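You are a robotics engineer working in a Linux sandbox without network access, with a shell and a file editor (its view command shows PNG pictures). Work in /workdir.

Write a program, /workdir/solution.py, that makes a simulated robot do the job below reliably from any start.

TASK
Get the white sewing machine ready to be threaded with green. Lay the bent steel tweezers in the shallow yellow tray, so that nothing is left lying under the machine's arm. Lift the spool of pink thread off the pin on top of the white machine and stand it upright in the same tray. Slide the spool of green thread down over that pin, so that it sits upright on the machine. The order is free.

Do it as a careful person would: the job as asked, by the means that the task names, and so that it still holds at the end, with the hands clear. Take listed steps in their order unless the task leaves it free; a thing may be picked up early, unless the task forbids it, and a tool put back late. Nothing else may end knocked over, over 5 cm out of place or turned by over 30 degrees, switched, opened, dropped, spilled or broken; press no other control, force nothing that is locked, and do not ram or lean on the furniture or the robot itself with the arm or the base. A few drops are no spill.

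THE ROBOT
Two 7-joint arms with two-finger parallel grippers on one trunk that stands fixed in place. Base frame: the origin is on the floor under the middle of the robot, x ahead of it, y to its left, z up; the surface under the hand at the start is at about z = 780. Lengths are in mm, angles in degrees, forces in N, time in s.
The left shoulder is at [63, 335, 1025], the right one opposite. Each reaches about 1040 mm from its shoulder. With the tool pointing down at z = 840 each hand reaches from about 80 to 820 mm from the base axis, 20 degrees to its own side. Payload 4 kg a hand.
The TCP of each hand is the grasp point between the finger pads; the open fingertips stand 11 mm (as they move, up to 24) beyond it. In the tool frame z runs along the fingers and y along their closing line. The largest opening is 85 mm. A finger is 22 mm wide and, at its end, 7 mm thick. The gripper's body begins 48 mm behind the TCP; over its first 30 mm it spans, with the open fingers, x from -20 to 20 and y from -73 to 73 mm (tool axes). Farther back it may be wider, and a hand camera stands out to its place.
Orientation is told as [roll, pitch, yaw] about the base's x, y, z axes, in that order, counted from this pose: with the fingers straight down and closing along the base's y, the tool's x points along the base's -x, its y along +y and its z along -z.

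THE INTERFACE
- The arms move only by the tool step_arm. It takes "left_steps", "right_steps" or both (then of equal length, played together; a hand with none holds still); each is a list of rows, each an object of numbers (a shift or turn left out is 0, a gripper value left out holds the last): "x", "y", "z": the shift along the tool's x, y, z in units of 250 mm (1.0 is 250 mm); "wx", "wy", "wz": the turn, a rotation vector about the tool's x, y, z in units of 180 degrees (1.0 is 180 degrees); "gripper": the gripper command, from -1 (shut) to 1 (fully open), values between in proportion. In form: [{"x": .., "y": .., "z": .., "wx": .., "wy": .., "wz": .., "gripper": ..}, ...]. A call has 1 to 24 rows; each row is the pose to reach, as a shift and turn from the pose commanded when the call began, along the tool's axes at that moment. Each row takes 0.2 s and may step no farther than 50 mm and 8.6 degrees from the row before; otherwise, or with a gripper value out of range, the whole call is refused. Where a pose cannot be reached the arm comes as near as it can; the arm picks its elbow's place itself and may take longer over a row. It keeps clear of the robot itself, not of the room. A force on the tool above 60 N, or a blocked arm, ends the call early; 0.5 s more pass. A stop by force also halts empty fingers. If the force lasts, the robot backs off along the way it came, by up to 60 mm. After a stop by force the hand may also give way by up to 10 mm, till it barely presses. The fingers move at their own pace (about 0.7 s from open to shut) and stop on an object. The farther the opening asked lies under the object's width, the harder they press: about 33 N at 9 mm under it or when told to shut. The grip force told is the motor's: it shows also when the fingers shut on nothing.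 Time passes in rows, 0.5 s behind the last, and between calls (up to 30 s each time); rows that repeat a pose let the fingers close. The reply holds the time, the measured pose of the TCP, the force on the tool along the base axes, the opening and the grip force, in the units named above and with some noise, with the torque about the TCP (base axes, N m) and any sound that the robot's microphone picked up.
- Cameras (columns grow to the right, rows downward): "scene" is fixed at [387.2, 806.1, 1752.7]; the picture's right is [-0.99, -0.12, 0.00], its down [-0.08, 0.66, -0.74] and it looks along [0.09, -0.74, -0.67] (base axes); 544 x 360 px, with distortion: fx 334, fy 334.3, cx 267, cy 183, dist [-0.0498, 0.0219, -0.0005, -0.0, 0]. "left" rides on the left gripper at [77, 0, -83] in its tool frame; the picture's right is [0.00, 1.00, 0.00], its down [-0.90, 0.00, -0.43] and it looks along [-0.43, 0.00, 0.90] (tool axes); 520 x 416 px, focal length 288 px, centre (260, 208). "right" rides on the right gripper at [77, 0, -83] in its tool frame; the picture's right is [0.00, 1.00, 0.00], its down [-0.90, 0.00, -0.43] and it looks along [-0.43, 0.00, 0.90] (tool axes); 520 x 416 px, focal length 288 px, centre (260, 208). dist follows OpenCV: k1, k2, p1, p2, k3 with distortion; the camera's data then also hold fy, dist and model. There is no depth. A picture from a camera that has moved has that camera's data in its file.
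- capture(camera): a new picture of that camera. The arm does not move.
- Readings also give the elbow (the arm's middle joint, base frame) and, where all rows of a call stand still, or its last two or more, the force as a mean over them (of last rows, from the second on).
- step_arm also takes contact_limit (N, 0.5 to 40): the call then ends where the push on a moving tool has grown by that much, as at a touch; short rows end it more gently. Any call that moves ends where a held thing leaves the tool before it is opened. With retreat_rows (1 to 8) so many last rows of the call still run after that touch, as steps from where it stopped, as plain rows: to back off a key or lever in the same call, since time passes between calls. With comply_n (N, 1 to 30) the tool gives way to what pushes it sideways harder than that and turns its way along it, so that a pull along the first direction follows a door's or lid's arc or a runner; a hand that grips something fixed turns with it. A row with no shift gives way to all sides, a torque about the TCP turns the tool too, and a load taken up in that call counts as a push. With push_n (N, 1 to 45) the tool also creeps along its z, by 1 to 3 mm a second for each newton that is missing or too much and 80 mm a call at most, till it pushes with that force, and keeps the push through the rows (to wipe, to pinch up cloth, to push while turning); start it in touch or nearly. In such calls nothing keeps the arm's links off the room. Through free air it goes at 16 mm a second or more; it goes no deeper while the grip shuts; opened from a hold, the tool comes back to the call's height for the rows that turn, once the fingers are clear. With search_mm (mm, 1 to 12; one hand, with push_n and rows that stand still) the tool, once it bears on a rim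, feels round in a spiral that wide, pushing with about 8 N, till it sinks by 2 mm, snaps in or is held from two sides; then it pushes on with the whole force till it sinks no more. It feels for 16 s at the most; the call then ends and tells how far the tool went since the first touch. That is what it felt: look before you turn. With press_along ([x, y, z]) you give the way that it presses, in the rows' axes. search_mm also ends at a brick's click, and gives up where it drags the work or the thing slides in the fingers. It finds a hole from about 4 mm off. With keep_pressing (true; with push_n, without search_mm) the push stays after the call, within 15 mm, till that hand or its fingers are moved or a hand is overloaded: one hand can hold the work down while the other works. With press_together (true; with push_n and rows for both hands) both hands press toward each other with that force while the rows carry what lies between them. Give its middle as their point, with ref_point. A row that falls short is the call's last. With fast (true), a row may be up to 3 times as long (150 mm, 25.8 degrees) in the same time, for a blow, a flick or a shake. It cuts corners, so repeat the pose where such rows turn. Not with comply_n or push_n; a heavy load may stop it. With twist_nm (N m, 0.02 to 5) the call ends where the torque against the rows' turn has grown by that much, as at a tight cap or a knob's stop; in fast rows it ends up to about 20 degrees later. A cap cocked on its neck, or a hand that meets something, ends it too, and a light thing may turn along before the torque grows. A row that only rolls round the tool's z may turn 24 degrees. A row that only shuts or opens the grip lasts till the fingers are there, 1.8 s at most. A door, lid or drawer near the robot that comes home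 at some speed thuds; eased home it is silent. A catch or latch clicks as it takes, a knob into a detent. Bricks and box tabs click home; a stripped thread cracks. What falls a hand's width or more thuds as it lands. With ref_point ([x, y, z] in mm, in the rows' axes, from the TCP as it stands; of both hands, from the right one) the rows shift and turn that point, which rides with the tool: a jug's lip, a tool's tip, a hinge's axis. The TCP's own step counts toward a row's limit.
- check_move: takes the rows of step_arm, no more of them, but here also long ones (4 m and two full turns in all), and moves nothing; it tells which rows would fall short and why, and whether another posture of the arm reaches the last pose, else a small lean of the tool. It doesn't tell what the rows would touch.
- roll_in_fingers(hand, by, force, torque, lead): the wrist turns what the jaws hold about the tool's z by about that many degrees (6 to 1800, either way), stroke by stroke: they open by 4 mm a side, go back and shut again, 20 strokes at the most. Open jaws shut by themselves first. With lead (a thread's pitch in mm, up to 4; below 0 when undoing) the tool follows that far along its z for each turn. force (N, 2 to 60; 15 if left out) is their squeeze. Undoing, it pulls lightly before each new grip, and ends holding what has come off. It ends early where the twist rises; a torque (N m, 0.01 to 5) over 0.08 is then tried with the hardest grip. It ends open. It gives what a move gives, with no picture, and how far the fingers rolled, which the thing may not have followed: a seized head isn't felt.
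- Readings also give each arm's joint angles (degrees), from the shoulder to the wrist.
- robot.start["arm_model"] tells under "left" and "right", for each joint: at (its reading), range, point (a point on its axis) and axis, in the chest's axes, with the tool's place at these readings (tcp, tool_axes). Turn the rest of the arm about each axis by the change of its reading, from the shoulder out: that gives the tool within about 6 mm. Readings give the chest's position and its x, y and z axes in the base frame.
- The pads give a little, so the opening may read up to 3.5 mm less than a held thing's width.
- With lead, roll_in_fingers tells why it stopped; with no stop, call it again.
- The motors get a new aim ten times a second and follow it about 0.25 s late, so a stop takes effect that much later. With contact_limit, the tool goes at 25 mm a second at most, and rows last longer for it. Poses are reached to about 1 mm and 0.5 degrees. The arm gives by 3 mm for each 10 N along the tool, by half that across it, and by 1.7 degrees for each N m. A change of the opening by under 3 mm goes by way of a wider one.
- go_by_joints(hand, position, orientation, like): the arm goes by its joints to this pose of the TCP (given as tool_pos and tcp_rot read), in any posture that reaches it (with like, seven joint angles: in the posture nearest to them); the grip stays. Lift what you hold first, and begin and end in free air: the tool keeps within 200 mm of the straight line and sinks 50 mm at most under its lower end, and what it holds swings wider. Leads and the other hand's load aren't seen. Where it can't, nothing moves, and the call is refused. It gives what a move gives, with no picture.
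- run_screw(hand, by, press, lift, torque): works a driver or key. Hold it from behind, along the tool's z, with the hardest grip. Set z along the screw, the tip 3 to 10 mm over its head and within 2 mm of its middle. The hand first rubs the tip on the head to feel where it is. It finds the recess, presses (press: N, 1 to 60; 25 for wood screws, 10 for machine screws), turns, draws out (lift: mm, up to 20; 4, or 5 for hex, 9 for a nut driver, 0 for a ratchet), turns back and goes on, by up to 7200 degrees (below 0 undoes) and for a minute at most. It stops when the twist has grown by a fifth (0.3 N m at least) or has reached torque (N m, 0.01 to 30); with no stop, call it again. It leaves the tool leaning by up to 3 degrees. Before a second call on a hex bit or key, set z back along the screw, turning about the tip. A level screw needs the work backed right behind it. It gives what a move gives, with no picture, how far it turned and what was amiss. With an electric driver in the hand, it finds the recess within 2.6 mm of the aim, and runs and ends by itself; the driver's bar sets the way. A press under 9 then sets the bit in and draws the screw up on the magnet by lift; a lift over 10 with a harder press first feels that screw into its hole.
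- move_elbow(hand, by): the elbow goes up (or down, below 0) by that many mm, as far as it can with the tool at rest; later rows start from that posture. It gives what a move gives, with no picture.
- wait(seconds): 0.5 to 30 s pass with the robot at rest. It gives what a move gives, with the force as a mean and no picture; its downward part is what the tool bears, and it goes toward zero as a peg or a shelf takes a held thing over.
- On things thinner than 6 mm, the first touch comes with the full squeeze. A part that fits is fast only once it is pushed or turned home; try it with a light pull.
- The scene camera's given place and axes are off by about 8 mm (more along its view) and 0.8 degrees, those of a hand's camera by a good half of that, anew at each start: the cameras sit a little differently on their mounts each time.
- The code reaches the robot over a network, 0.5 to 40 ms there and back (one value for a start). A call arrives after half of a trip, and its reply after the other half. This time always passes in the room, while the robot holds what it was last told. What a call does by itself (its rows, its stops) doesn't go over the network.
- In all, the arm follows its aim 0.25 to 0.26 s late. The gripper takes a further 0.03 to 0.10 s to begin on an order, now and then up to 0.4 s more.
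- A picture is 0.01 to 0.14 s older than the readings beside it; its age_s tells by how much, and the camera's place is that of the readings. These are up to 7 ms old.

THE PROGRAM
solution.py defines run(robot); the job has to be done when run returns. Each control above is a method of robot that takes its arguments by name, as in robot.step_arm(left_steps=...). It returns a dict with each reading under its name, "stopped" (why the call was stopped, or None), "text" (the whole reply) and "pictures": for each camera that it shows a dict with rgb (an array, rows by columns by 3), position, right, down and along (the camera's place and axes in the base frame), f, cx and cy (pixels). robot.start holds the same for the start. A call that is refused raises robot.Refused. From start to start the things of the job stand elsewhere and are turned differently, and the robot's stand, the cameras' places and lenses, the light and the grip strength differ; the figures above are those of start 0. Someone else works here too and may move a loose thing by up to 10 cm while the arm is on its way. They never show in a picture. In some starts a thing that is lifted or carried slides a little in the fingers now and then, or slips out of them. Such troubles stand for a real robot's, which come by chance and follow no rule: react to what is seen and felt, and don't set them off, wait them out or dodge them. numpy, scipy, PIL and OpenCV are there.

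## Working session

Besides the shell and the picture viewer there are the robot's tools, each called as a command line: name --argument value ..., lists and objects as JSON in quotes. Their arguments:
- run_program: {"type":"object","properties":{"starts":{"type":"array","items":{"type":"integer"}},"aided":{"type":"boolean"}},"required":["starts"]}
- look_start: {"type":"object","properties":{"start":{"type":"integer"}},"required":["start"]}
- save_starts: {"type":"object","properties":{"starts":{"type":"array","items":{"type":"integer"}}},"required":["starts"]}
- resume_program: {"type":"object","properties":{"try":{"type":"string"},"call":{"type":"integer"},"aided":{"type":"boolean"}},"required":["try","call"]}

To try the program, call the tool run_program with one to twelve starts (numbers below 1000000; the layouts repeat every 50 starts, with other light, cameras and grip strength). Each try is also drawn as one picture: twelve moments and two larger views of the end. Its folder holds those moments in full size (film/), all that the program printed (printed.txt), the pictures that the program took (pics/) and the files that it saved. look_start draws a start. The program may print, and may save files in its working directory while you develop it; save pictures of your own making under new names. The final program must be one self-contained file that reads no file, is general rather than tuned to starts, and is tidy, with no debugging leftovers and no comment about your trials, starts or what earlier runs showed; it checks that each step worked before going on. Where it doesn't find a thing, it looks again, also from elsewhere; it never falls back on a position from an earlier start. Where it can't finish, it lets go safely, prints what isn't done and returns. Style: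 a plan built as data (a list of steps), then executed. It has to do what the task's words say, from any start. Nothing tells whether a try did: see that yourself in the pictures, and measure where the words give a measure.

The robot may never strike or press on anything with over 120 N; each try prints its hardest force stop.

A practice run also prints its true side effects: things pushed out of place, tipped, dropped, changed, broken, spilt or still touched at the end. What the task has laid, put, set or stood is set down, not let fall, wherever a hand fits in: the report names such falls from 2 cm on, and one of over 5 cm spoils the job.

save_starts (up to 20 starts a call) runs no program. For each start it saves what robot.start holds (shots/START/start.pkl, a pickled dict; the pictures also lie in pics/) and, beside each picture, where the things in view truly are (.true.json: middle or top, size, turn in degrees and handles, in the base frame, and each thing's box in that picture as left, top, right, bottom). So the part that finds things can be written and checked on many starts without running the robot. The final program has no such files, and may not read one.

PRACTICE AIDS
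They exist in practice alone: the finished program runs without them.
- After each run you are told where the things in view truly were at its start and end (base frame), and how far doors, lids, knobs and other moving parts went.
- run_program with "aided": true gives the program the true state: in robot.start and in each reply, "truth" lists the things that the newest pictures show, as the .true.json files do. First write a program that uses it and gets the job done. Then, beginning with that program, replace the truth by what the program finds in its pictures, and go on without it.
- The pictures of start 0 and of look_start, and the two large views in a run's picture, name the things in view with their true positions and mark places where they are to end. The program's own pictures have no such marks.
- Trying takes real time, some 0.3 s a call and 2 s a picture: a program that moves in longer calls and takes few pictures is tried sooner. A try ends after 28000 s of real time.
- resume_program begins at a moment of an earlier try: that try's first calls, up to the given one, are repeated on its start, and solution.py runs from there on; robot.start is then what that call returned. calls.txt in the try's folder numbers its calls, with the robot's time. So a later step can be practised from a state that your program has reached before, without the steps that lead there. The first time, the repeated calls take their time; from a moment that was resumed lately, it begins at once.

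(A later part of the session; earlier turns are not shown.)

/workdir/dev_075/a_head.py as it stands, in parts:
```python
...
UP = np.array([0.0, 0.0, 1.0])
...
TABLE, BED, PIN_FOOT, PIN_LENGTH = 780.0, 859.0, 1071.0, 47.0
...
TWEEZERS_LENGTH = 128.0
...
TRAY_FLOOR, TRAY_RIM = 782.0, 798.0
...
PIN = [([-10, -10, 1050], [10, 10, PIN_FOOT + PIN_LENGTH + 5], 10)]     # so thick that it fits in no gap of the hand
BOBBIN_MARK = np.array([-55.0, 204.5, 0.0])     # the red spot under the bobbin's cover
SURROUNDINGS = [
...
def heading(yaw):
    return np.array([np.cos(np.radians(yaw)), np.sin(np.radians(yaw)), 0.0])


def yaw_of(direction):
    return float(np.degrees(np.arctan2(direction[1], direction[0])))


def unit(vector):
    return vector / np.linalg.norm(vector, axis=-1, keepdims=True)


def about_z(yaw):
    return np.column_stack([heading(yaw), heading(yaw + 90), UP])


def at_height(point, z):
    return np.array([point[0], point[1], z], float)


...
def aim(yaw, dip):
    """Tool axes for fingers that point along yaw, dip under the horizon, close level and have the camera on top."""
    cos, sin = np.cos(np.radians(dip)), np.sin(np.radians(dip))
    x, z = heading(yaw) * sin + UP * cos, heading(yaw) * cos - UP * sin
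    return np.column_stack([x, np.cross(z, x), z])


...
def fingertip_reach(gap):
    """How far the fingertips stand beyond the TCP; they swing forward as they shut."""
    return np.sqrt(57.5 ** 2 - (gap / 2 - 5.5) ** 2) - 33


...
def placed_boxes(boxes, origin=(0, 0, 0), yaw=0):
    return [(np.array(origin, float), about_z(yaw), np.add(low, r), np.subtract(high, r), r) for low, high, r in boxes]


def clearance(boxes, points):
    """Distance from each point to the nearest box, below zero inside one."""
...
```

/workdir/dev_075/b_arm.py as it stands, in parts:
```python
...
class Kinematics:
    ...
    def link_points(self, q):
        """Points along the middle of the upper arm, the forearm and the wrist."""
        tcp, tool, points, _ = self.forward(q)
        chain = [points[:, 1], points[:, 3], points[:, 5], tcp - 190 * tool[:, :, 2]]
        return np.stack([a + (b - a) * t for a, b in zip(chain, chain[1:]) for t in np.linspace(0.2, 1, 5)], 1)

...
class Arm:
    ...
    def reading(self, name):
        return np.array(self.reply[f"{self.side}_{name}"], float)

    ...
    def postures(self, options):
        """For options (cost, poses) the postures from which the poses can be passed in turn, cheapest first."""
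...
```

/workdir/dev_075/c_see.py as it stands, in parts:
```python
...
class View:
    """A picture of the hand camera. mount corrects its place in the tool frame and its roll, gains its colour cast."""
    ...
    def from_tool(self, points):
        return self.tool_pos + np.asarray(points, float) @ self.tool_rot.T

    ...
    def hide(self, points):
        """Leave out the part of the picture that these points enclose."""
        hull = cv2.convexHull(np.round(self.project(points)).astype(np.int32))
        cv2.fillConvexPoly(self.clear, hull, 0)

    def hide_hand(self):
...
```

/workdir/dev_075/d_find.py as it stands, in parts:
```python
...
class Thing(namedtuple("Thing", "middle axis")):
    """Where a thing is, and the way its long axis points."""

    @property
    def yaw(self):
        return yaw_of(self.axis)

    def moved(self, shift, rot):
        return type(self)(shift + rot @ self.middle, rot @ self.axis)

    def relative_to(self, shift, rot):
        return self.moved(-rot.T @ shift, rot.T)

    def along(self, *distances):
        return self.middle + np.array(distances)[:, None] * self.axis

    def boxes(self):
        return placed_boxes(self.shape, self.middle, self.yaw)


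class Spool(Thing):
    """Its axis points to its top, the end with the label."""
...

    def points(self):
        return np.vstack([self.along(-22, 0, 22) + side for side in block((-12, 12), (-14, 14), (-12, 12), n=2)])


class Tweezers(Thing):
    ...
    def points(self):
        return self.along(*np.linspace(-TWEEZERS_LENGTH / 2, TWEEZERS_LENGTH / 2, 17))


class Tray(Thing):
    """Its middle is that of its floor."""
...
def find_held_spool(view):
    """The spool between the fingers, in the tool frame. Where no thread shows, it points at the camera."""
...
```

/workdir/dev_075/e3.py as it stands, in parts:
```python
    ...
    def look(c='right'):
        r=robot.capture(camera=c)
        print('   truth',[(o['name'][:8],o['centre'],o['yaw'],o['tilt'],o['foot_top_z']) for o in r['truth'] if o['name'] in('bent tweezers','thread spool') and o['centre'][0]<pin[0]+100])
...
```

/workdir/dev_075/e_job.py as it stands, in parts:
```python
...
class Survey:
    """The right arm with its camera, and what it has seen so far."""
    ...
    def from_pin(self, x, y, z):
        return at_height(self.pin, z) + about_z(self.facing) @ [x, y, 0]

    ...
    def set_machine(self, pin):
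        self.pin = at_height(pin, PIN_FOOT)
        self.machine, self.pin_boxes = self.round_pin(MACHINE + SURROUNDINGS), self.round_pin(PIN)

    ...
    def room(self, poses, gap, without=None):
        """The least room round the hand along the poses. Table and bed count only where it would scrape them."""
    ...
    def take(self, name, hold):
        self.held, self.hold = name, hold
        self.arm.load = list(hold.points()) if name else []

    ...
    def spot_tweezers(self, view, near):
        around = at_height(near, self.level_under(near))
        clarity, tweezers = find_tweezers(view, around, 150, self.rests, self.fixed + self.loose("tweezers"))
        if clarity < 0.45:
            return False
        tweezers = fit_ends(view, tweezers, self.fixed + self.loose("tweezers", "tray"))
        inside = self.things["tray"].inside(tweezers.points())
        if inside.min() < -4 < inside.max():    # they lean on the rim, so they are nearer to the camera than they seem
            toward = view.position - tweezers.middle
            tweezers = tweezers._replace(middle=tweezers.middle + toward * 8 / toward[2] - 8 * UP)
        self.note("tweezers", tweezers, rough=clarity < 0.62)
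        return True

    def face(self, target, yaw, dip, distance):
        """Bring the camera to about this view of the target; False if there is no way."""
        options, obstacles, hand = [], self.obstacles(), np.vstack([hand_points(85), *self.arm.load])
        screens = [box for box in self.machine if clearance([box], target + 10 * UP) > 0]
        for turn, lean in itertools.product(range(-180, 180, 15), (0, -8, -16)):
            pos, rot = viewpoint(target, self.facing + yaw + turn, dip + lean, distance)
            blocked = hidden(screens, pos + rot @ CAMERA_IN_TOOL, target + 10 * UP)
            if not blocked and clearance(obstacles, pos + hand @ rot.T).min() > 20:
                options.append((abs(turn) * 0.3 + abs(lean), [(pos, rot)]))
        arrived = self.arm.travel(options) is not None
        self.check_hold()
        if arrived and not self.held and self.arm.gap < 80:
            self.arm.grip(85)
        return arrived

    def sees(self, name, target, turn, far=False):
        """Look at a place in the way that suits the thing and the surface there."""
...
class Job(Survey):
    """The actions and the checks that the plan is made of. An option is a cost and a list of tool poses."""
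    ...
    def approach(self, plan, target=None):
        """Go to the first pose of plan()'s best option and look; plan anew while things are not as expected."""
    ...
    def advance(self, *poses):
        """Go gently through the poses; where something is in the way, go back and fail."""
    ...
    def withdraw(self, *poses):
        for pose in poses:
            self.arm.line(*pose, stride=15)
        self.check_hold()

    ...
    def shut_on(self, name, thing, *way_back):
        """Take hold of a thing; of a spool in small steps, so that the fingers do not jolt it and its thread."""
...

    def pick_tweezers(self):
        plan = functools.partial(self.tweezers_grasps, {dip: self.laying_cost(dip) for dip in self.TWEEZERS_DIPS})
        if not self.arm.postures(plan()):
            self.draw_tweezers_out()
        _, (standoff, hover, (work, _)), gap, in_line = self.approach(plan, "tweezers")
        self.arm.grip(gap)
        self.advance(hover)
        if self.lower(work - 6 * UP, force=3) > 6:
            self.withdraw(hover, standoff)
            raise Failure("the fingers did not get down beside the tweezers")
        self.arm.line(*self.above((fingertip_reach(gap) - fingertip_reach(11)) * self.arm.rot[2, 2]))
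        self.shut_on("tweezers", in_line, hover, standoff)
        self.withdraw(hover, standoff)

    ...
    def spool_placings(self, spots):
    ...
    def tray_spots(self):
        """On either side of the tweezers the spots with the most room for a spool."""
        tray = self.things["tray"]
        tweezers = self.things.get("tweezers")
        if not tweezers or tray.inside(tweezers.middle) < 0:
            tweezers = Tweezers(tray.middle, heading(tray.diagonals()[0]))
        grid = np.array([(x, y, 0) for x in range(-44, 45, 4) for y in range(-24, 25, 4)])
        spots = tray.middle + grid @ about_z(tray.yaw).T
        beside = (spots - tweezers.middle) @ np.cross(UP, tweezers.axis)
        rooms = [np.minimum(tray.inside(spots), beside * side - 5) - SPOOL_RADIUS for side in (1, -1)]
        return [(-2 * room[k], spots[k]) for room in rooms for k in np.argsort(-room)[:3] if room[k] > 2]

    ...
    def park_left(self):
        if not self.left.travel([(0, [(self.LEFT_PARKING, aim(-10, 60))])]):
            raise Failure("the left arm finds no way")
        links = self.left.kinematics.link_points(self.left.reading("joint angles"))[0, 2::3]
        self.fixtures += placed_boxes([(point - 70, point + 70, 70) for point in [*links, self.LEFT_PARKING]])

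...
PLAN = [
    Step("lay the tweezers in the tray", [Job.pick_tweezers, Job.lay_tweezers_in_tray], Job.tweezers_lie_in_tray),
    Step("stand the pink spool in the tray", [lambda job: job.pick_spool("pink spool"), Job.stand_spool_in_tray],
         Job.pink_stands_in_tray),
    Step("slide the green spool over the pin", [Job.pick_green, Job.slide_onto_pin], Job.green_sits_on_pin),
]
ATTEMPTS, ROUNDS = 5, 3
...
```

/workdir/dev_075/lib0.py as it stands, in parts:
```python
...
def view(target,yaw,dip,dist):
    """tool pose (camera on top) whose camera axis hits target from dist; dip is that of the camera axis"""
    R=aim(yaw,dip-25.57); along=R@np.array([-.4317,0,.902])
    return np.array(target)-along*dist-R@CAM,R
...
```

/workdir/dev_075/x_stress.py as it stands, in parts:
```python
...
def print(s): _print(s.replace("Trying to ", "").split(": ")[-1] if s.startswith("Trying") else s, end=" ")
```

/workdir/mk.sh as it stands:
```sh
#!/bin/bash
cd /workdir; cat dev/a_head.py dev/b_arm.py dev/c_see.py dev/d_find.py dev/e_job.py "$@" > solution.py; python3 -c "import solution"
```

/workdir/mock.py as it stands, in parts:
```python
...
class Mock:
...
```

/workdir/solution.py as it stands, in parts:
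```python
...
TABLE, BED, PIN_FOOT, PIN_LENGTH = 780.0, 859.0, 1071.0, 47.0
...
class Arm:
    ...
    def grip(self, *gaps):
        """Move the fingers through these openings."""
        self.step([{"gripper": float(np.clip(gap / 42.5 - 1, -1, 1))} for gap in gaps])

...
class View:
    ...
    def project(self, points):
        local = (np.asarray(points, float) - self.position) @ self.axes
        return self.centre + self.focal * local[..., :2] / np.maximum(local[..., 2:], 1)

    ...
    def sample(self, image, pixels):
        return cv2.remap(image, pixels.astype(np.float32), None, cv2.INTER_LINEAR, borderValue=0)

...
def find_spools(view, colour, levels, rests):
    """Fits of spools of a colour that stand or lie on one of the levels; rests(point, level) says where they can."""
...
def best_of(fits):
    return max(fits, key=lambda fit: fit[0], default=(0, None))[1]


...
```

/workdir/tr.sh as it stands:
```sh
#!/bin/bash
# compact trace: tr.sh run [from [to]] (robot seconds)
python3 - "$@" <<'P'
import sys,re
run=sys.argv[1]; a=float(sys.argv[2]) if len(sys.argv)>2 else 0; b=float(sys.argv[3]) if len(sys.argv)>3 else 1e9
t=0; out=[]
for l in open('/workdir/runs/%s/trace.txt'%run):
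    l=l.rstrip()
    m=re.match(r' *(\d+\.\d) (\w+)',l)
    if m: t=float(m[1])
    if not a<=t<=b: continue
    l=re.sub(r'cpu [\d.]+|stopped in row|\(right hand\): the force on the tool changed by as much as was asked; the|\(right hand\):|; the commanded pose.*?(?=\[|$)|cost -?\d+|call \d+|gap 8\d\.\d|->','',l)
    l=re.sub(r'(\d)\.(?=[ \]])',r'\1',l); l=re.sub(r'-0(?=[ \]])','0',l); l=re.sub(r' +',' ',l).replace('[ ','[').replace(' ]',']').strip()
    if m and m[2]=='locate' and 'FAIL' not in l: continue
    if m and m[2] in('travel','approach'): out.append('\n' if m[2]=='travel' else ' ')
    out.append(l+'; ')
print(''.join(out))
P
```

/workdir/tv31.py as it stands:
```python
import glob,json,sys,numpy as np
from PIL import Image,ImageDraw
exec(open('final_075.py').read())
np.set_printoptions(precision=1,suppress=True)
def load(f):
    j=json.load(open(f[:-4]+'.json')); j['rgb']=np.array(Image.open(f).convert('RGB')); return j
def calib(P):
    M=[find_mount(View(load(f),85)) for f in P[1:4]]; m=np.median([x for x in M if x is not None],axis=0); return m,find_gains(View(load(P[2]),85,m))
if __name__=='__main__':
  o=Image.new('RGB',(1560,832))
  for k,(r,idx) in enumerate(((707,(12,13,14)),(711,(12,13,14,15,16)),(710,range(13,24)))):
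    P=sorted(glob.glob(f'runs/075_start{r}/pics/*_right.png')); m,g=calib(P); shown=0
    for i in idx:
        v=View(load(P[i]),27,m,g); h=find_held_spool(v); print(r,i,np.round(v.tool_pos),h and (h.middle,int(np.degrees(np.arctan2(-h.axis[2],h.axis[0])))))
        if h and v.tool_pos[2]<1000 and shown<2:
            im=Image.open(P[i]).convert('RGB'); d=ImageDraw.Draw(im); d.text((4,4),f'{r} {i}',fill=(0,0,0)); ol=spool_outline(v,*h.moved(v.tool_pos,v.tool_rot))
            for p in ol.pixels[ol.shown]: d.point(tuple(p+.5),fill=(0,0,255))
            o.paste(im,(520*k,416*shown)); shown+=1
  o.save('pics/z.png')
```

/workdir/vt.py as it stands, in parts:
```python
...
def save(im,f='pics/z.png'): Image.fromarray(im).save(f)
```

View /workdir/pics/z.png

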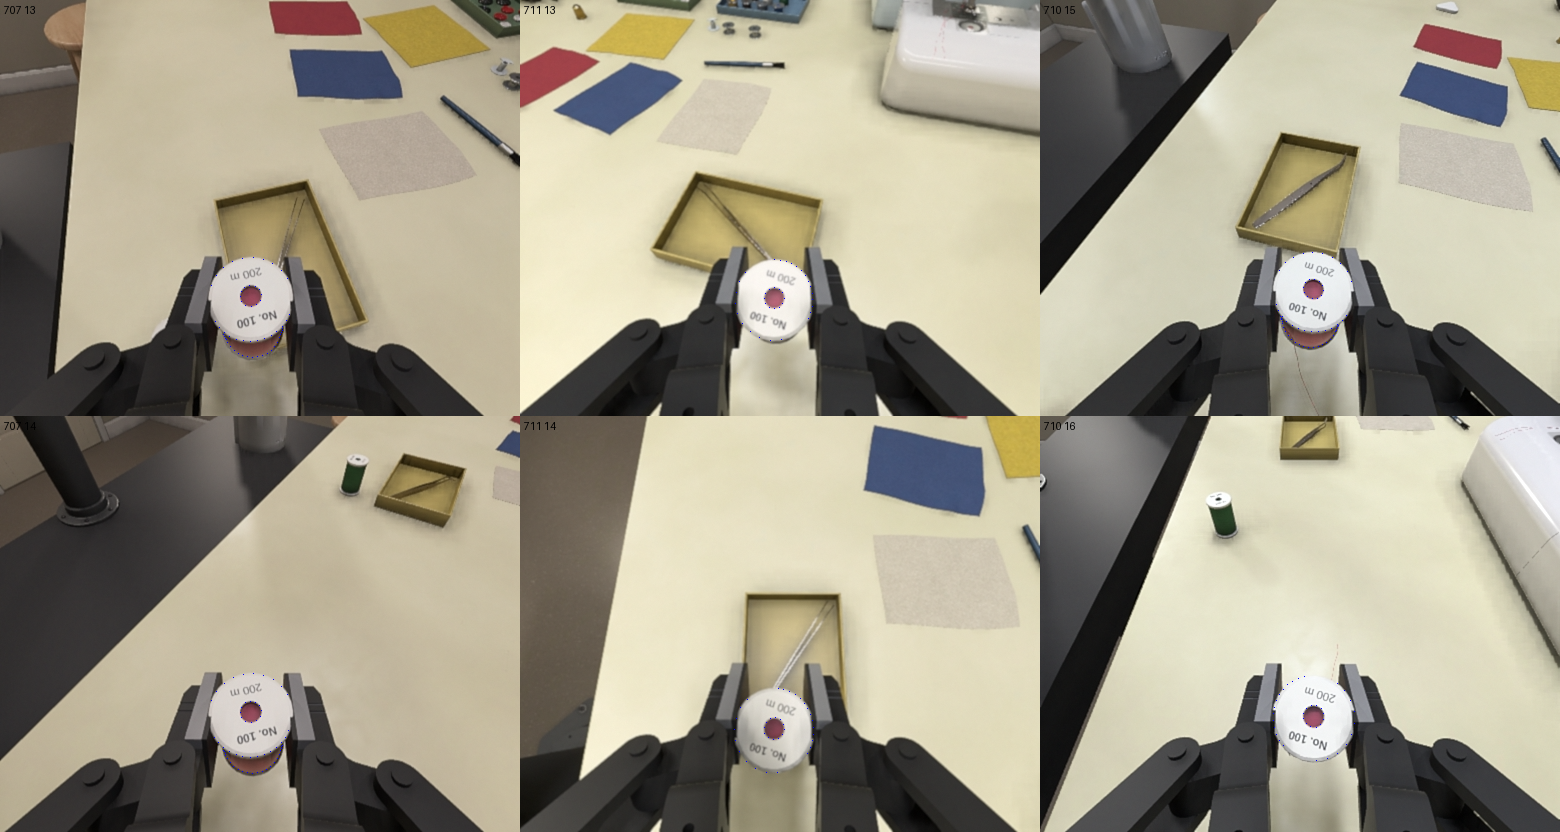

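```bash
cd /workdir; cat > tv32.py <<'P'
from tv31 import *
from mock import Mock
import io,contextlib
for r,n,pin,tray,tw,gr,idx in ((707,7,(702,-155),(370,231),(373,230,57),(285,185),(13,)),(710,10,(752,-305),(420,80),(420,80,60),(317,-152),(15,20,21,22,23))):
    P=sorted(glob.glob(f'runs/075_start{r}/pics/*_right.png')); m,g=calib(P)
    j=Job(Mock(n,Kinematics)); j.park_left(); j.set_machine(np.array([*pin,1071.]))
    j.things={'tray':Tray(np.array([*tray,782.]),heading(90)),'tweezers':Tweezers(np.array([*tw[:2],786.]),heading(tw[2])),'green spool':Spool(np.array([*gr,801.5]),UP)}
    for i,f in enumerate(P[:idx[0]]):
        d=load(f)
        if d['along'][2]<-.99:
            v=View(d,85,m,g); v.hide_hand(); j.picture=lambda:v; s=j.look(j.things['tweezers'].middle); print(r,i,s,{k:(t.middle,round(t.yaw)) for k,t in j.things.items()})
    for i in idx:
        v=View(load(P[i]),27,m,g); j.take('pink spool',find_held_spool(v)); v.hide(v.from_tool(np.vstack([j.hold.points() + [0, side, 0] for side in (-2, 2)]))); v.hide_hand(); j.picture=lambda:v
        s=j.look(); print(r,i,s,{k:(t.middle,round(t.yaw)) for k,t in j.things.items()})
        S=j.tray_spots(); o=j.spool_placings(S); Q=j.arm.postures(o); print('  spots',[(round(c,1),np.round(p[:2])) for c,p in S],len(o),len({i for i,_ in Q}),sorted({round(yaw_of(o[i][1][0][1][:,2])) for i,_ in Q}))
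P
python3 tv32.py 2>&1 | sed 's/array//g; s/np.float64//g'; sed -n 66,90p runs/075_start710/calls.txt | tr '\n' ';'; ls runs/075_start710/pics/*_right.png | sed -n 14,19p
```

```text
707 8 {'tweezers', 'green spool', 'tray'} {'tray': (([370.1, 230. , 782. ]), 90), 'tweezers': (([375.9, 236.6, 786. ]), 58), 'green spool': (([285. , 184.2, 801.5]), 0)}
707 13 {'tray'} {'tray': (([369.4, 228.7, 782. ]), 90), 'tweezers': (([375.9, 236.6, 786. ]), 58), 'green spool': (([285. , 184.2, 801.5]), 0)}
  spots [((-22.0), ([353., 265.])), ((-22.0), ([353., 261.])), ((-22.0), ([357., 265.])), ((-22.0), ([385., 193.])), ((-20.1), ([385., 197.])), ((-17.4), ([381., 193.]))] 22 2 [75, 90]
710 10 {'tweezers', 'tray'} {'tray': (([418.9,  77.5, 782. ]), 90), 'tweezers': (([420.5,  80.8, 786. ]), 57), 'green spool': (([ 317. , -152. ,  801.5]), 0)}
710 15 {'tray'} {'tray': (([420.7,  76.9, 782. ]), 90), 'tweezers': (([420.5,  80.8, 786. ]), 57), 'green spool': (([ 317. , -152. ,  801.5]), 0)}
  spots [((-22.0), ([405., 113.])), ((-19.1), ([405., 109.])), ((-16.7), ([409., 113.])), ((-22.0), ([437.,  45.])), ((-22.0), ([433.,  41.])), ((-22.0), ([437.,  49.]))] 22 2 [0]
710 20 {'tray'} {'tray': (([417.1,  78.8, 782. ]), 90), 'tweezers': (([420.5,  80.8, 786. ]), 57), 'green spool': (([ 317. , -152. ,  801.5]), 0)}
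  spots [((-22.0), ([405., 115.])), ((-22.0), ([401., 107.])), ((-22.0), ([401., 111.])), ((-22.0), ([433.,  43.])), ((-20.3), ([433.,  47.])), ((-18.0), ([429.,  43.]))] 40 4 [-15, 0, 15, 75]
710 21 {'tray'} {'tray': (([416.6,  78. , 782. ]), 90), 'tweezers': (([420.5,  80.8, 786. ]), 57), 'green spool': (([ 317. , -152. ,  801.5]), 0)}
  spots [((-22.0), ([405., 114.])), ((-22.0), ([401., 114.])), ((-22.0), ([401., 110.])), ((-22.0), ([433.,  42.])), ((-20.3), ([433.,  46.])), ((-18.0), ([429.,  42.]))] 30 3 [0, 15, 75]
710 22 {'tray'} {'tray': (([418.6,  77.7, 782. ]), 89), 'tweezers': (([420.5,  80.8, 786. ]), 57), 'green spool': (([ 317. , -152. ,  801.5]), 0)}
  spots [((-22.0), ([403., 114.])), ((-22.0), ([403., 110.])), ((-20.7), ([407., 114.])), ((-22.0), ([434.,  42.])), ((-22.0), ([434.,  46.])), ((-21.0), ([430.,  42.]))] 28 3 [0, 15, 75]
710 23 {'tray'} {'tray': (([417.2,  78.3, 782. ]), 90), 'tweezers': (([420.5,  80.8, 786. ]), 57), 'green spool': (([ 317. , -152. ,  801.5]), 0)}
  spots [((-22.0), ([401., 110.])), ((-22.0), ([405., 114.])), ((-22.0), ([401., 114.])), ((-22.0), ([433.,  42.])), ((-20.9), ([433.,  46.])), ((-18.6), ([429.,  42.]))] 32 3 [15, 75, 90]
66 148.7 s capture;67 152.4 s go_by_joints;68 154.9 s go_by_joints;69 155.9 s wait;70 155.9 s capture;71 160.0 s go_by_joints;72 161.0 s wait;73 161.1 s capture;74 162.3 s step_arm;75 163.4 s step_arm;76 167.8 s step_arm;77 170.5 s step_arm;78 171.5 s wait;79 171.5 s capture;80 174.7 s step_arm;81 175.7 s wait;82 175.7 s capture;83 176.6 s step_arm;84 180.7 s step_arm;85 185.2 s step_arm;86 192.2 s go_by_joints;87 193.2 s wait;88 193.2 s capture;89 198.9 s go_by_joints;90 205.2 s go_by_joints;runs/075_start710/pics/100_right.png
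runs/075_start710/pics/103_right.png
runs/075_start710/pics/111_right.png
runs/075_start710/pics/121_right.png
runs/075_start710/pics/124_right.png
runs/075_start710/pics/134_right.png
```

```bash
cd /workdir; python3 - <<'P'
p='dev/e_job.py'; s=open(p).read()
a='''        return [(-2 * room[k], spots[k]) for room in rooms for k in np.argsort(-room)[:3] if room[k] > 2]'''
assert s.count(a)==1
s=s.replace(a,'''        ranks = [0, 1, 2, *range(4, 25, 2)]     # those off the middle leave more room for the fingers on one side
        return [(-2 * room[k], spots[k]) for room in rooms for k in np.argsort(-room)[ranks] if room[k] > 2]''')
open(p,'w').write(s)
P
./mk.sh; cp solution.py cand.py; cp final_075.py solution.py; sed -i "s/final_075.py/cand.py/" tv31.py
sed -i "s/S=j.tray_spots(); o=/import time; t0=time.time(); S=j.tray_spots(); o=/; s/print('  spots',\[(round(c,1),np.round(p\[:2\])) for c,p in S\]/print('  spots',round(time.time()-t0,1),[round(-c\/2) for c,p in S],'best',[round(o[i][0]) for i in list(dict.fromkeys(i for i,_ in Q))[:4]]/" tv32.py
python3 tv32.py 2>&1 | grep spots
python3 - <<'P'
from tv31 import *
o=Image.new('RGB',(1560,1248))
for r,pin in ((706,(702,-255)),(710,(752,-305)),(708,(752,-205)),(713,(1002,-155))):
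    P=sorted(glob.glob(f'runs/075_start{r}/pics/*_right.png')); m,g=calib(P); C=[l.split() for l in open(f'runs/075_start{r}/calls.txt')]; caps=[k for k,c in enumerate(C) if c[-1]=='capture']
    print(r,len(P),len(caps))
    for i in range(len(P)-(16 if r==706 else 13),len(P)-4):
        v=View(load(P[i]),85,m,g); v.hide_hand(); s=best_of(find_spools(v,'green',[TABLE],lambda p,l:np.linalg.norm(p[:2])<1000))
        print('  ',i,np.round(v.tool_pos).astype(int),'yaw',round(yaw_of(np.cross(UP,v.tool_rot[:,1]))),s and np.round(s.middle).astype(int),' '.join(c[-1][0]+'%.1f'%(float(c[1])-float(b[1])) for b,c in zip(C[caps[i-1]:],C[caps[i-1]+1:caps[i]-1])))
P
```

```text
  spots 5.1 [11, 11, 11, 9, 8, 7, 7, 7, 7, 7, 7, 6, 5, 4, 11, 10, 9, 7, 7, 7, 7, 7, 6, 5, 4, 3, 3, 3] best [-22, -20, -19, -16] 91 9 [75, 90, 105]
  spots 4.2 [11, 10, 8, 7, 7, 7, 7, 6, 5, 4, 4, 3, 3, 3, 11, 11, 11, 11, 10, 8, 7, 7, 7, 7, 7, 7, 6, 5] best [-17, -11, -29, -19] 81 15 [-15, 0, 15, 90, 105]
  spots 5.8 [11, 11, 11, 10, 9, 7, 7, 7, 7, 7, 7, 7, 6, 5, 11, 10, 9, 7, 7, 7, 7, 7, 6, 5, 4, 3, 3, 3] best [-21, -17, -19, -13] 158 28 [-15, 0, 15, 75, 90, 105]
  spots 5.7 [11, 11, 11, 10, 9, 7, 7, 7, 7, 7, 7, 7, 6, 5, 11, 10, 9, 7, 7, 7, 7, 7, 6, 5, 4, 3, 3, 3] best [-17, -21, -19, -12] 161 33 [-15, 0, 15, 75, 90, 105]
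  spots 6.0 [11, 11, 10, 8, 7, 7, 7, 7, 7, 6, 6, 5, 4, 3, 11, 11, 11, 8, 7, 7, 7, 7, 7, 7, 6, 5, 4, 3] best [-15, -14, -18, -16] 150 32 [-15, 0, 15, 75, 90, 105]
  spots 5.9 [11, 11, 11, 10, 9, 7, 7, 7, 7, 7, 7, 7, 6, 5, 11, 10, 9, 7, 7, 7, 7, 7, 6, 5, 5, 4, 3, 3] best [-22, -25, -23, -22] 145 32 [-15, 0, 15, 75, 90, 105]
706 28 27
   12 [ 695 -256 1162] yaw 20 [846 389 794] s0.9 s4.1 s4.8 g4.7 g3.8
   13 [406  68 909] yaw 105 None s2.5 s5.0 s3.3 s0.9 s1.6 g2.0 s1.2
   14 [382  33 899] yaw 90 None g3.1 g2.0
   15 [ 306 -216  897] yaw 105 [273 -88 801] g3.3
   16 [ 310 -152  877] yaw 120 [273 -88 801] s2.3 s1.1 s3.7 s1.5 g1.9 s1.2
   17 [ 308 -218  896] yaw 105 [327 -96 801] g3.1
   18 [ 353 -166  877] yaw 110 [327 -96 801] s2.2 s1.2 s4.3 s2.7 s3.0 g5.5 g2.4 s1.5
   19 [ 446 -242  879] yaw 75 [339  18 794] g5.8 g2.9 g3.0
   20 [376 -33 921] yaw -54 [340  17 794] s2.5 s1.1 s5.4 s2.6 s2.9 g5.9 g2.6 g1.2
   21 [ 643 -207 1162] yaw -40 None s1.1 s2.9 w1.1 s0.7 s1.7
   22 [ 689 -243 1155] yaw -40 None s8.6
   23 [ 688 -246 1108] yaw -39 None s1.1 s1.9 g4.2 g1.0 s1.1
710 42 41
   29 [405  15 909] yaw 90 None s2.2 s5.0 s3.2 s1.0 s1.5 g2.0 s1.1
   30 [409 -19 900] yaw 91 None g3.8 g1.5
   31 [ 318 -289  897] yaw 91 [ 316 -153  801] g3.2
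   32 [ 342 -223  877] yaw 111 [ 316 -153  801] s2.0 s1.1 s4.2 s1.7 g2.0 s1.2
   33 [ 318 -287  896] yaw 91 [ 364 -188  801] g2.9
   34 [ 378 -262  877] yaw 101 [ 364 -188  801] s2.0 s1.1 s4.3 s2.7 s3.0 g3.9 g1.7 g1.0
   35 [ 702 -349 1161] yaw 41 [893 354 794] s1.2 s3.0 w1.0 s0.7 s1.5
   36 [ 747 -310 1151] yaw 41 [896 322 794] s9.8
   37 [ 746 -310 1105] yaw 40 [901 350 794] s1.1 s1.9 g2.8 g2.9 s1.2
708 26 25
   13 [382 105 902] yaw 75 None s2.4 s5.0 s3.4 s0.9 s1.6 g3.5 s1.1
   14 [411  75 898] yaw 91 None g2.3 g2.4
   15 [ 350 -345  896] yaw 76 [ 381 -215  801] g2.6
   16 [ 383 -289  877] yaw 90 [ 382 -214  801] s2.2 s1.2 s4.3 s2.7 s1.4 s1.9 g1.6 s1.1
   17 [ 349 -342  897] yaw 76 [ 347 -299  801] g2.4
   18 [ 336 -372  877] yaw 80 [ 347 -298  801] s1.8 s1.1 s4.3 s2.7 s3.0 g3.0 g3.3 g3.0
   19 [ 690 -225 1161] yaw 21 None s1.1 s2.9 w1.0 s0.8 s1.5
   20 [ 747 -206 1151] yaw 21 None s9.8
   21 [ 745 -207 1105] yaw 20 None s1.6 s1.9 g2.1 s1.1
713 25 24
   12 [ 997 -158 1162] yaw 10 None s0.9 s4.2 s4.5 g4.6
   13 [601 169 897] yaw 60 None s2.4 s5.0 s3.4 s0.9 s1.6 g2.1 s1.1
   14 [589 146 899] yaw 60 None g4.9
   15 [ 621 -157  896] yaw 75 [655 -27 801] g4.2
   16 [616 -96 867] yaw 60 [655 -27 801] s2.2 s1.2 s4.2 s2.7 s1.4 s1.9 g2.6 s1.2
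   17 [ 621 -157  897] yaw 75 [721 -90 801] g5.4
   18 [ 660 -142  868] yaw 40 [721 -90 801] s2.0 s1.2 s4.2 s2.7 s3.0 g2.7 g2.5 g1.7
   19 [ 938 -167 1158] yaw 10 None s1.1 s3.1 w1.0 s0.7 s5.1
   20 [ 996 -157 1102] yaw 10 None s1.2 s1.7 g2.3 s1.1
```

```bash
cd /workdir; python3 - <<'P'
def edit(p,pairs):
    s=open(p).read()
    for a,b in pairs:
        assert s.count(a)==1,a; s=s.replace(a,b)
    open(p,'w').write(s)
edit('dev/a_head.py',[('''BOBBIN_MARK = np''','''BED_EDGE = np.array([-115.0, 0.0, 850.0])       # where a rod that leans on the bed's front passes it
BOBBIN_MARK = np''')])
edit('dev/d_find.py',[('''    def points(self):
        return self.along(*np.linspace(-TW''','''    @property
    def leaning(self):
        return self.axis[2] > 0.4

    def points(self):
        return self.along(*np.linspace(-TW''')])
s=open('dev/d_find.py').read().rstrip('\n')+'''


def find_leaning_tweezers(view, pin, facing):
    """The darkest strip of the tweezers' size that leans on the front of the machine's bed, and how clear it is."""
    image, frame, best = cv2.GaussianBlur(view.white, (0, 0), 1.2), about_z(facing), (0, None)
    edge = at_height(pin, 0) + (BED_EDGE + np.arange(20, 270, 1.5)[:, None] * [0, 1, 0]) @ frame.T
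    steps = np.r_[-9, -6, -3, 2, 5, np.linspace(8, TWEEZERS_LENGTH - 18, 15)][:, None]
    for out, skew in itertools.product(range(16, 106, 2), range(-60, 61, 3)):
        rise = frame @ [out, skew, BED_EDGE[2] - TABLE - 2]
        if np.linalg.norm(rise) < TWEEZERS_LENGTH:
            points = (edge - rise)[:, None] + steps * unit(rise)
            pixels = [view.project(points + side * unit(np.cross(UP, rise))) for side in (0, 9, -9)]
            steel, *sides = (view.sample(image, place) * view.sample(view.clear, pixels[0]) for place in pixels)
            dark = np.tanh(4 * (1 - (steel + 30) / (np.minimum(*sides) + 30)).clip(0))
            clarity = 0.7 * dark[:, 3:].mean(axis=1) + 0.3 * (dark[:, 3:6] - dark[:, :3]).mean(axis=1)
            if clarity.max() > best[0]:
                foot = edge[clarity.argmax()] - rise
                best = float(clarity.max()), Tweezers(foot + unit(rise) * TWEEZERS_LENGTH / 2, unit(rise))
    return best
'''
open('dev/d_find.py','w').write(s)
edit('dev/e_job.py',[
('''*range(4, 25, 2)]''','''*range(4, 17, 2)]'''),
('''        return [(-2 * room[k], spots[k]) for room in rooms for k in np.argsort(-room)[ranks] if room[k] > 2]''',
'''        return [(max(-2 * room[k], 28 - 6 * room[k]), spots[k])
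                for room in rooms for k in np.argsort(-room)[ranks] if room[k] > 2]'''),
('''        if clarity < 0.45:
            return False
''','''        if clarity < 0.45:
            return around[2] == BED and "tweezers" in self.fallen and self.spot_leaning_tweezers(view)
'''),
('''    def face(self, target''','''    def spot_leaning_tweezers(self, view):
        clarity, tweezers = find_leaning_tweezers(view, self.pin, self.facing)
        if clarity > 0.6:
            self.things["tweezers"] = tweezers
        return clarity > 0.6

    def face(self, target'''),
('''    def pick_tweezers(self):
        plan =''','''    def leaning_grasps(self):
        """Tweezers that lean on the bed are taken in the air, a little under their middle."""
        tweezers, options = self.things["tweezers"], []
        for dip, offset in itertools.product((25, 35, 45), (8, 16, 24, 32)):
            rot = aim(tweezers.yaw, dip)
            pos = tweezers.along(-offset)[0] - rot[:, 2] * (fingertip_reach(0) - 9)
            poses = [(pos - rot[:, 2] * 90 + 30 * UP, rot), (pos, rot)]
            room = min(self.room(poses, gap, "tweezers") for gap in (40, 0))
            if room > 3:
                options.append((offset + dip * 0.3 - min(room, 12) * 2, poses))
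        return options

    def pick_leaning_tweezers(self):
        _, (standoff, work) = self.approach(self.leaning_grasps)
        self.arm.grip(40)
        self.advance(work)
        self.shut_on("tweezers", self.things["tweezers"], standoff)
        self.withdraw(standoff)

    def pick_tweezers(self):
        middle = self.things["tweezers"].middle
        if middle[2] < TRAY_RIM and clearance(self.machine[:1], middle) < 70:   # whether they lean shows from the front
            self.sees("tweezers", self.from_pin(*self.BED_SPOT, BED), 0)
        if self.things["tweezers"].leaning:
            self.pick_leaning_tweezers()
        else:
            self.pick_lying_tweezers()

    def pick_lying_tweezers(self):
        plan =''')])
P
./mk.sh; awk 'length>120' solution.py; cp solution.py cand.py; cp final_075.py solution.py
cat > tv33.py <<'P'
from tv31 import *
import time,pickle
P=sorted(glob.glob('runs/075_start712/pics/*_right.png')); m,g=calib(P); o=Image.new('RGB',(1560,416)); T=None
for k,i in enumerate((7,9,11)):
    v=View(load(P[i]),85,m,g); v.hide_hand(); t0=time.time(); c,t=find_leaning_tweezers(v,np.array([852,-155,1071]),0); print(i,round(c,2),t.middle,np.round(t.axis*100),round(t.yaw),round(time.time()-t0,1)); T=T or t
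    im=Image.open(P[i]).convert('RGB'); d=ImageDraw.Draw(im)
    for p in v.project(T.points()): d.ellipse([*(p-.5),*(p+1.5)],fill=(255,0,0))
    o.paste(im,(520*k,0))
o.save('pics/z.png'); S=[]
for f in sorted(glob.glob('runs/069_start5*/log.pkl')):
    n=0
    for e in pickle.load(open(f,'rb')):
        if e.get('near') is not None and e['near'][2]>=BED and e['gap']>80 and abs(e['pose'][0][2]-923)<3 and n<3:
            v=View(e['pic'],e['gap'],e['mount'],e['gains']); v.hide_hand(); S.append(round(find_leaning_tweezers(v,e['pin'],e['facing'])[0],2)); n+=1
print('none leaning:',S)
P
timeout 200 python3 tv33.py
```

```text
7 0.86 [710.  -18.8 825.2] [74. -6. 68.] -5 0.8
9 0.6 [708.7 -18.4 824.7] [74. -3. 67.] -2 0.8
11 0.79 [735.3 -21.9 843.6] [25. -8. 96.] -18 0.8
none leaning: [0.08, 0.07, 0.08, 0.08, 0.12, 0.13, 0.19, 0.07, 0.19, 0.09, 0.12, 0.8, 0.34, 0.08]
```

View /workdir/pics/z.png

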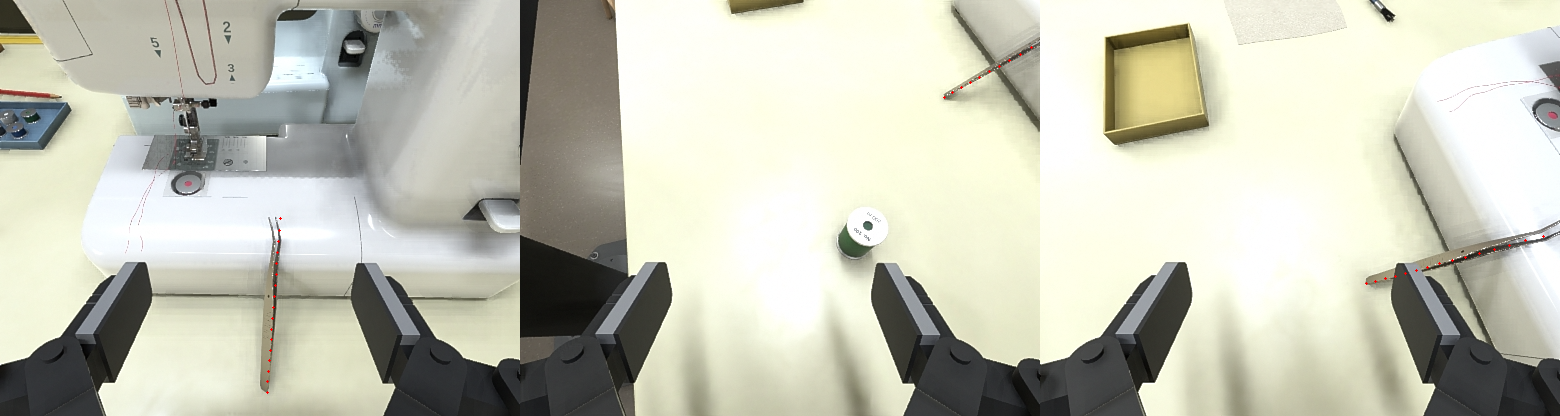

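```bash
cd /workdir; cat > tv34.py <<'P'
from tv31 import *
import pickle
o=Image.new('RGB',(1040,416)); k=0
for f in sorted(glob.glob('runs/06[89]_start*/log.pkl')):
    n=0
    for i,e in enumerate(pickle.load(open(f,'rb'))):
        if i>5 and e.get('near') is not None and e['near'][2]>=BED and e['gap']>80 and abs(e['pose'][0][2]-923)<6 and n<3:
            v=View(e['pic'],e['gap'],e['mount'],e['gains']); v.hide_hand(); c,t=find_leaning_tweezers(v,e['pin'],e['facing']); n+=1
            print(f[5:17],i,round(c,2),np.round(t.middle-at_height(e['pin'],0)),np.round(t.axis*100),[(np.round(x['centre']-at_height(e['pin'],0)),x['yaw']) for x in e['truth'] if x['name']=='bent tweezers'])
            if c>.5 and k<2:
                im=Image.fromarray(e['pic']['rgb']); d=ImageDraw.Draw(im)
                for p in v.project(t.points()): d.ellipse([*(p-.5),*(p+1.5)],fill=(255,0,0))
                o.paste(im,(520*k,0)); k+=1
o.save('pics/z.png')
P
timeout 200 python3 tv34.py
```

```text
068_start134 28 0.08 [-155.  192.  819.] [ 68. -45.  58.] [(array([-328.,  386.,  787.]), 57.0)]
068_start63/ 27 0.06 [-120.   90.  833.] [18. 57. 80.] [(array([-329.,  386.,  787.]), 57.0)]
069_start510 8 0.13 [-153.  192.  821.] [ 75. -26.  61.] []
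069_start519 6 0.38 [-133.  175.  825.] [48. 57. 67.] [(array([-176.,   88.,  780.]), -108.0)]
069_start519 7 0.19 [-146.  108.  821.] [66. 43. 61.] [(array([-176.,   88.,  780.]), -108.0)]
069_start526 6 0.83 [-155.  148.  821.] [80.  3. 60.] [(array([-155.,  145.,  822.]), 1.0)]
069_start526 7 0.81 [-146.  148.  824.] [75.  0. 66.] [(array([-155.,  145.,  822.]), 1.0)]
069_start526 8 0.84 [-153.  150.  821.] [79.  0. 61.] [(array([-155.,  145.,  822.]), 1.0)]
```

View /workdir/pics/z.png

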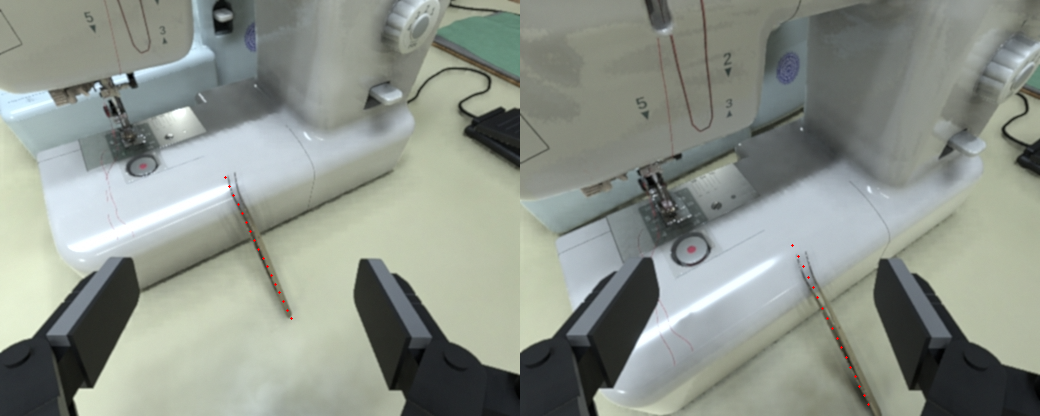

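```bash
cd /workdir; ./tr.sh 069_start526 60 135 | cut -c1-330; cat > dev/x_res2.py <<'P'

_init = Job.__init__
def init(j, robot):
    _init(j, robot)
    j.set_machine(np.array([852, -155, 1071.]))
    j.things = {"tray": Tray(np.array([520, 230, 782.]), heading(90)), "tweezers": Tweezers(np.array([700, -20, 784.]), heading(0)),
                "green spool": Spool(np.array([520, -137, 801.5]), UP), "pink spool": Spool(np.array([852, -155, 1092.5]), UP)}
    j.fallen = {"tweezers"}
    links = j.left.kinematics.link_points(j.left.reading("joint angles"))[0, 2::3]
    j.fixtures += placed_boxes([(point - 70, point + 70, 70) for point in [*links, j.LEFT_PARKING]])
Job.__init__ = init
PLAN[:] = PLAN[:1]; ROUNDS = 1; ATTEMPTS = 3; Survey.TABLE_SPOTS = Survey.TABLE_SPOTS[2:4]
P
./mk.sh dev/x_log.py dev/x_res2.py
```

```text
63.2 travel [563 -216 929] yaw -4 dip 37; pic 5; saw tw err[-1 0 -2] 0 clarity 0.73;  66.3 approach tweezers [661 -225 883] yaw 0 dip 25; stop 7 [661.1 -225.2 878.3] [0.1 0.4 0] gap 55.5; 74.2 lower [661 -225 877] 0.9; shut tweezers gap 1.6 [-13 0.1 12.4] [42 0 91]; DROP tweezers [-101 129 913]; 
86.3 travel [484 -163 927] yaw -29 dip 26; pic 6; saw tw err[103 -12 41] 80 clarity 0.47; 
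95.7 travel [566 -161 929] yaw -34 dip 25; pic 7; saw clarity 0.41; 
98.8 travel [540 -157 927] yaw -29 dip 26; pic 8; saw clarity 0.42; 
102.0 travel [547 -140 923] yaw -29 dip 26; pic 9; saw clarity 0.39; 
110.2 travel [354 -27 934] yaw 75 dip 66; pic 10; saw gr err[0 1 0] 0/0 | tr err[0 1 0] 0 clarity 0.16; 
118.3 travel [295 -371 892] yaw 75 dip 41; pic 11; saw gr err[0 1 0] 0/0 clarity 0.27; 
124.5 travel [355 -120 892] yaw 105 dip 41; pic 12; saw gr err[-1 1 0] 0/0 | tr err[-1 1 0] 0 clarity 0.45; 
129.1 travel [454 -220 892] yaw 75 dip 41; pic 13; saw tr err[-1 1 0] 0 | tw err[29 36 -38] 89 clarity 0.45; 
133.4 travel [513 -289 879] yaw 60 dip 33; pic 14; saw tr err[-1 1 0] 0 | tw err[12 25 -38] 21 clarity 0.73; 
```

resume_program --try "075_start712" --call 31 --aided true

```text
start 712: the program ran to its end; ended at 167 s after 51 calls; force stops 0; side effects: none; picture: runs/076_start712/film.png
truly, at the start (base frame, mm): bent tweezers middle [818.0, -26.0, 865.0], turned 62.0 degrees; empty parts tray top [520.0, 230.0, 782.0], turned -90.0 degrees; thread spool middle [852.0, -155.0, 1093.0], turned 96.0 degrees; thread spool middle [520.0, -137.0, 801.0], turned 127.0 degrees; front machine spool pin top [852.0, -155.0, 1071.0], turned -90.0 degrees
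truly, at the end (base frame, mm): bent tweezers middle [524.0, 230.0, 787.0], turned 57.0 degrees; empty parts tray top [521.0, 228.0, 782.0], turned -90.0 degrees; thread spool middle [852.0, -155.0, 1093.0], turned 96.0 degrees; thread spool middle [520.0, -137.0, 801.0], turned 127.0 degrees; front machine spool pin top [852.0, -155.0, 1071.0], turned -90.0 degrees
truly, parts that move: front machine stitch dial turns from 0 (shut) to 180 (open) degrees: 0 at the start, 0 to 0 on the way, 0 at the end; front machine stitch length dial turns from 0 (shut) to 120 (open) degrees: 40 at the start, 40 to 40 on the way, 40 at the end; front machine tension dial turns from 0 (shut) to 200 (open) degrees: 80 at the start, 80 to 80 on the way, 80 at the end; front machine handwheel turns from 0 (shut) to 360 (open) degrees: -0 at the start, -0 to -0 on the way, -0 at the end; front machine reverse lever slides from 0 (shut) to 13 (open) mm: -0 at the start, -0 to -0 on the way, -0 at the end; tweezers leg turns from 0 (shut) to 3 (open) degrees: -0 at the start, -0 to 3.1 on the way, -0 at the end; rear machine stitch dial turns from 0 (shut) to 180 (open) degrees: 0 at the start, 0 to 0 on the way, 0 at the end; front machine presser foot slides from 0 (shut) to 9 (open) mm: -0 at the start, -0 to -0 on the way, -0 at the end
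Trying to lay the tweezers in the tray: the fingers lost the tweezers.
The job is done.
```

```bash
cd /workdir; cp final_075.py solution.py; ./tr.sh 076_start712 | cut -c1-420 | head -16
```

```text
75.8 travel [641 -123 896] yaw 59 dip 41; pic 0; saw tr err[0 0 0] 0 | tw err[9 23 -40] 28 clarity 0.54; 
83.4 travel [682 -39 923] yaw 14 dip 26; pic 1; saw tw err[-1 -1 1] 0 clarity 0.24; 
89.6 travel [609 -11 894] yaw -4 dip 25; pic 2; saw;  91.9 approach [690 -17 826] yaw -4 dip 25; shut tweezers gap 8.5 [6.3 -0.7 17.3] [92 0 38]; stop 8 the held thing left the tool[627.3 -12 880.3] [0 -0.3 -0.2] gap 0.0; 
108.0 travel [615 -128 896] yaw 75 dip 41; pic 3; saw gr err[0 0 1] 0/0 | tr err[0 0 0] 0 | tw err[11 24 -36] 21 clarity 0.79; 
117.5 travel [677 -5 923] yaw 0 dip 26; pic 4; saw tw err[0 0 1] -2 clarity 0.26; 
121.6 travel [598 -11 891] yaw -5 dip 25; pic 5; saw;  123.5 approach [679 -20 823] yaw -5 dip 25; shut tweezers gap 1.4 [6.1 0 18.8] [89 0 46]; 
140.2 travel [493 188 953] yaw 57 dip 72; pic 6 gap 1.9 hold [6.1 0 18.8] tw err[0 2 2] -1; saw tr err[1 0 0] 0;  142.5 approach tray [515 221 811] yaw 56 dip 67; stop 3 [514.4 221.5 808.8] [0.4 -0.4 1.9] gap 1.9; 153.2 lower [515 221 807] 2.2; 154.1 release 18; 
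157.7 travel [506 174 946] yaw 75 dip 66; pic 7; saw tr err[1 1 0] 0 | tw err[-1 2 -1] 1 clarity 0.93; 
166.6 travel [385 -150 1300] yaw 0 dip 22; 
```

```bash
cd /workdir; python3 - <<'P'
p='dev/e_job.py'; s=open(p).read()
a='''        if clarity < 0.45:
            return around[2] == BED and "tweezers" in self.fallen and self.spot_leaning_tweezers(view)
'''
assert s.count(a)==1
s=s.replace(a,'''        if clarity < 0.62 and around[2] == BED and "tweezers" in self.fallen and self.spot_leaning_tweezers(view):
            return True
        if clarity < 0.45:
            return False
''')
open(p,'w').write(s)
P
./mk.sh; awk 'length>120' solution.py; grep -n -i -E "truth|pickle|open\(|debug|trial|start [0-9]" solution.py; cp solution.py cand_077.py; rm -rf dev_077; cp -r dev dev_077; timeout 200 python3 tm.py 9 13 26 2>&1 | cut -c1-200
```

```text
9 twee y0 d25 c23; tray y57 d26 c4; pink y-10 d29 c-11; tray y75 d34 c-19; gree y130 d29 c-30; - y29 d29 c-8;The job is done.
   sim 150 cpu 31.5 0 [] []
13 twee y0 d25 c23; tray y57 d26 c4; pink y10 d23 c16; tray y29 d26 c-18; gree y50 d23 c-30; - y10 d23 c-4;The job is done.
   sim 139 cpu 24.2 0 [] []
26 twee y0 d25 c70; tray y123 d39 c55; pink y29 d29 c-8; tray y90 d34 c-18; gree y130 d29 c-30; - y40 d29 c-8;The job is done.
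   sim 159 cpu 27.9 0 [] []
```

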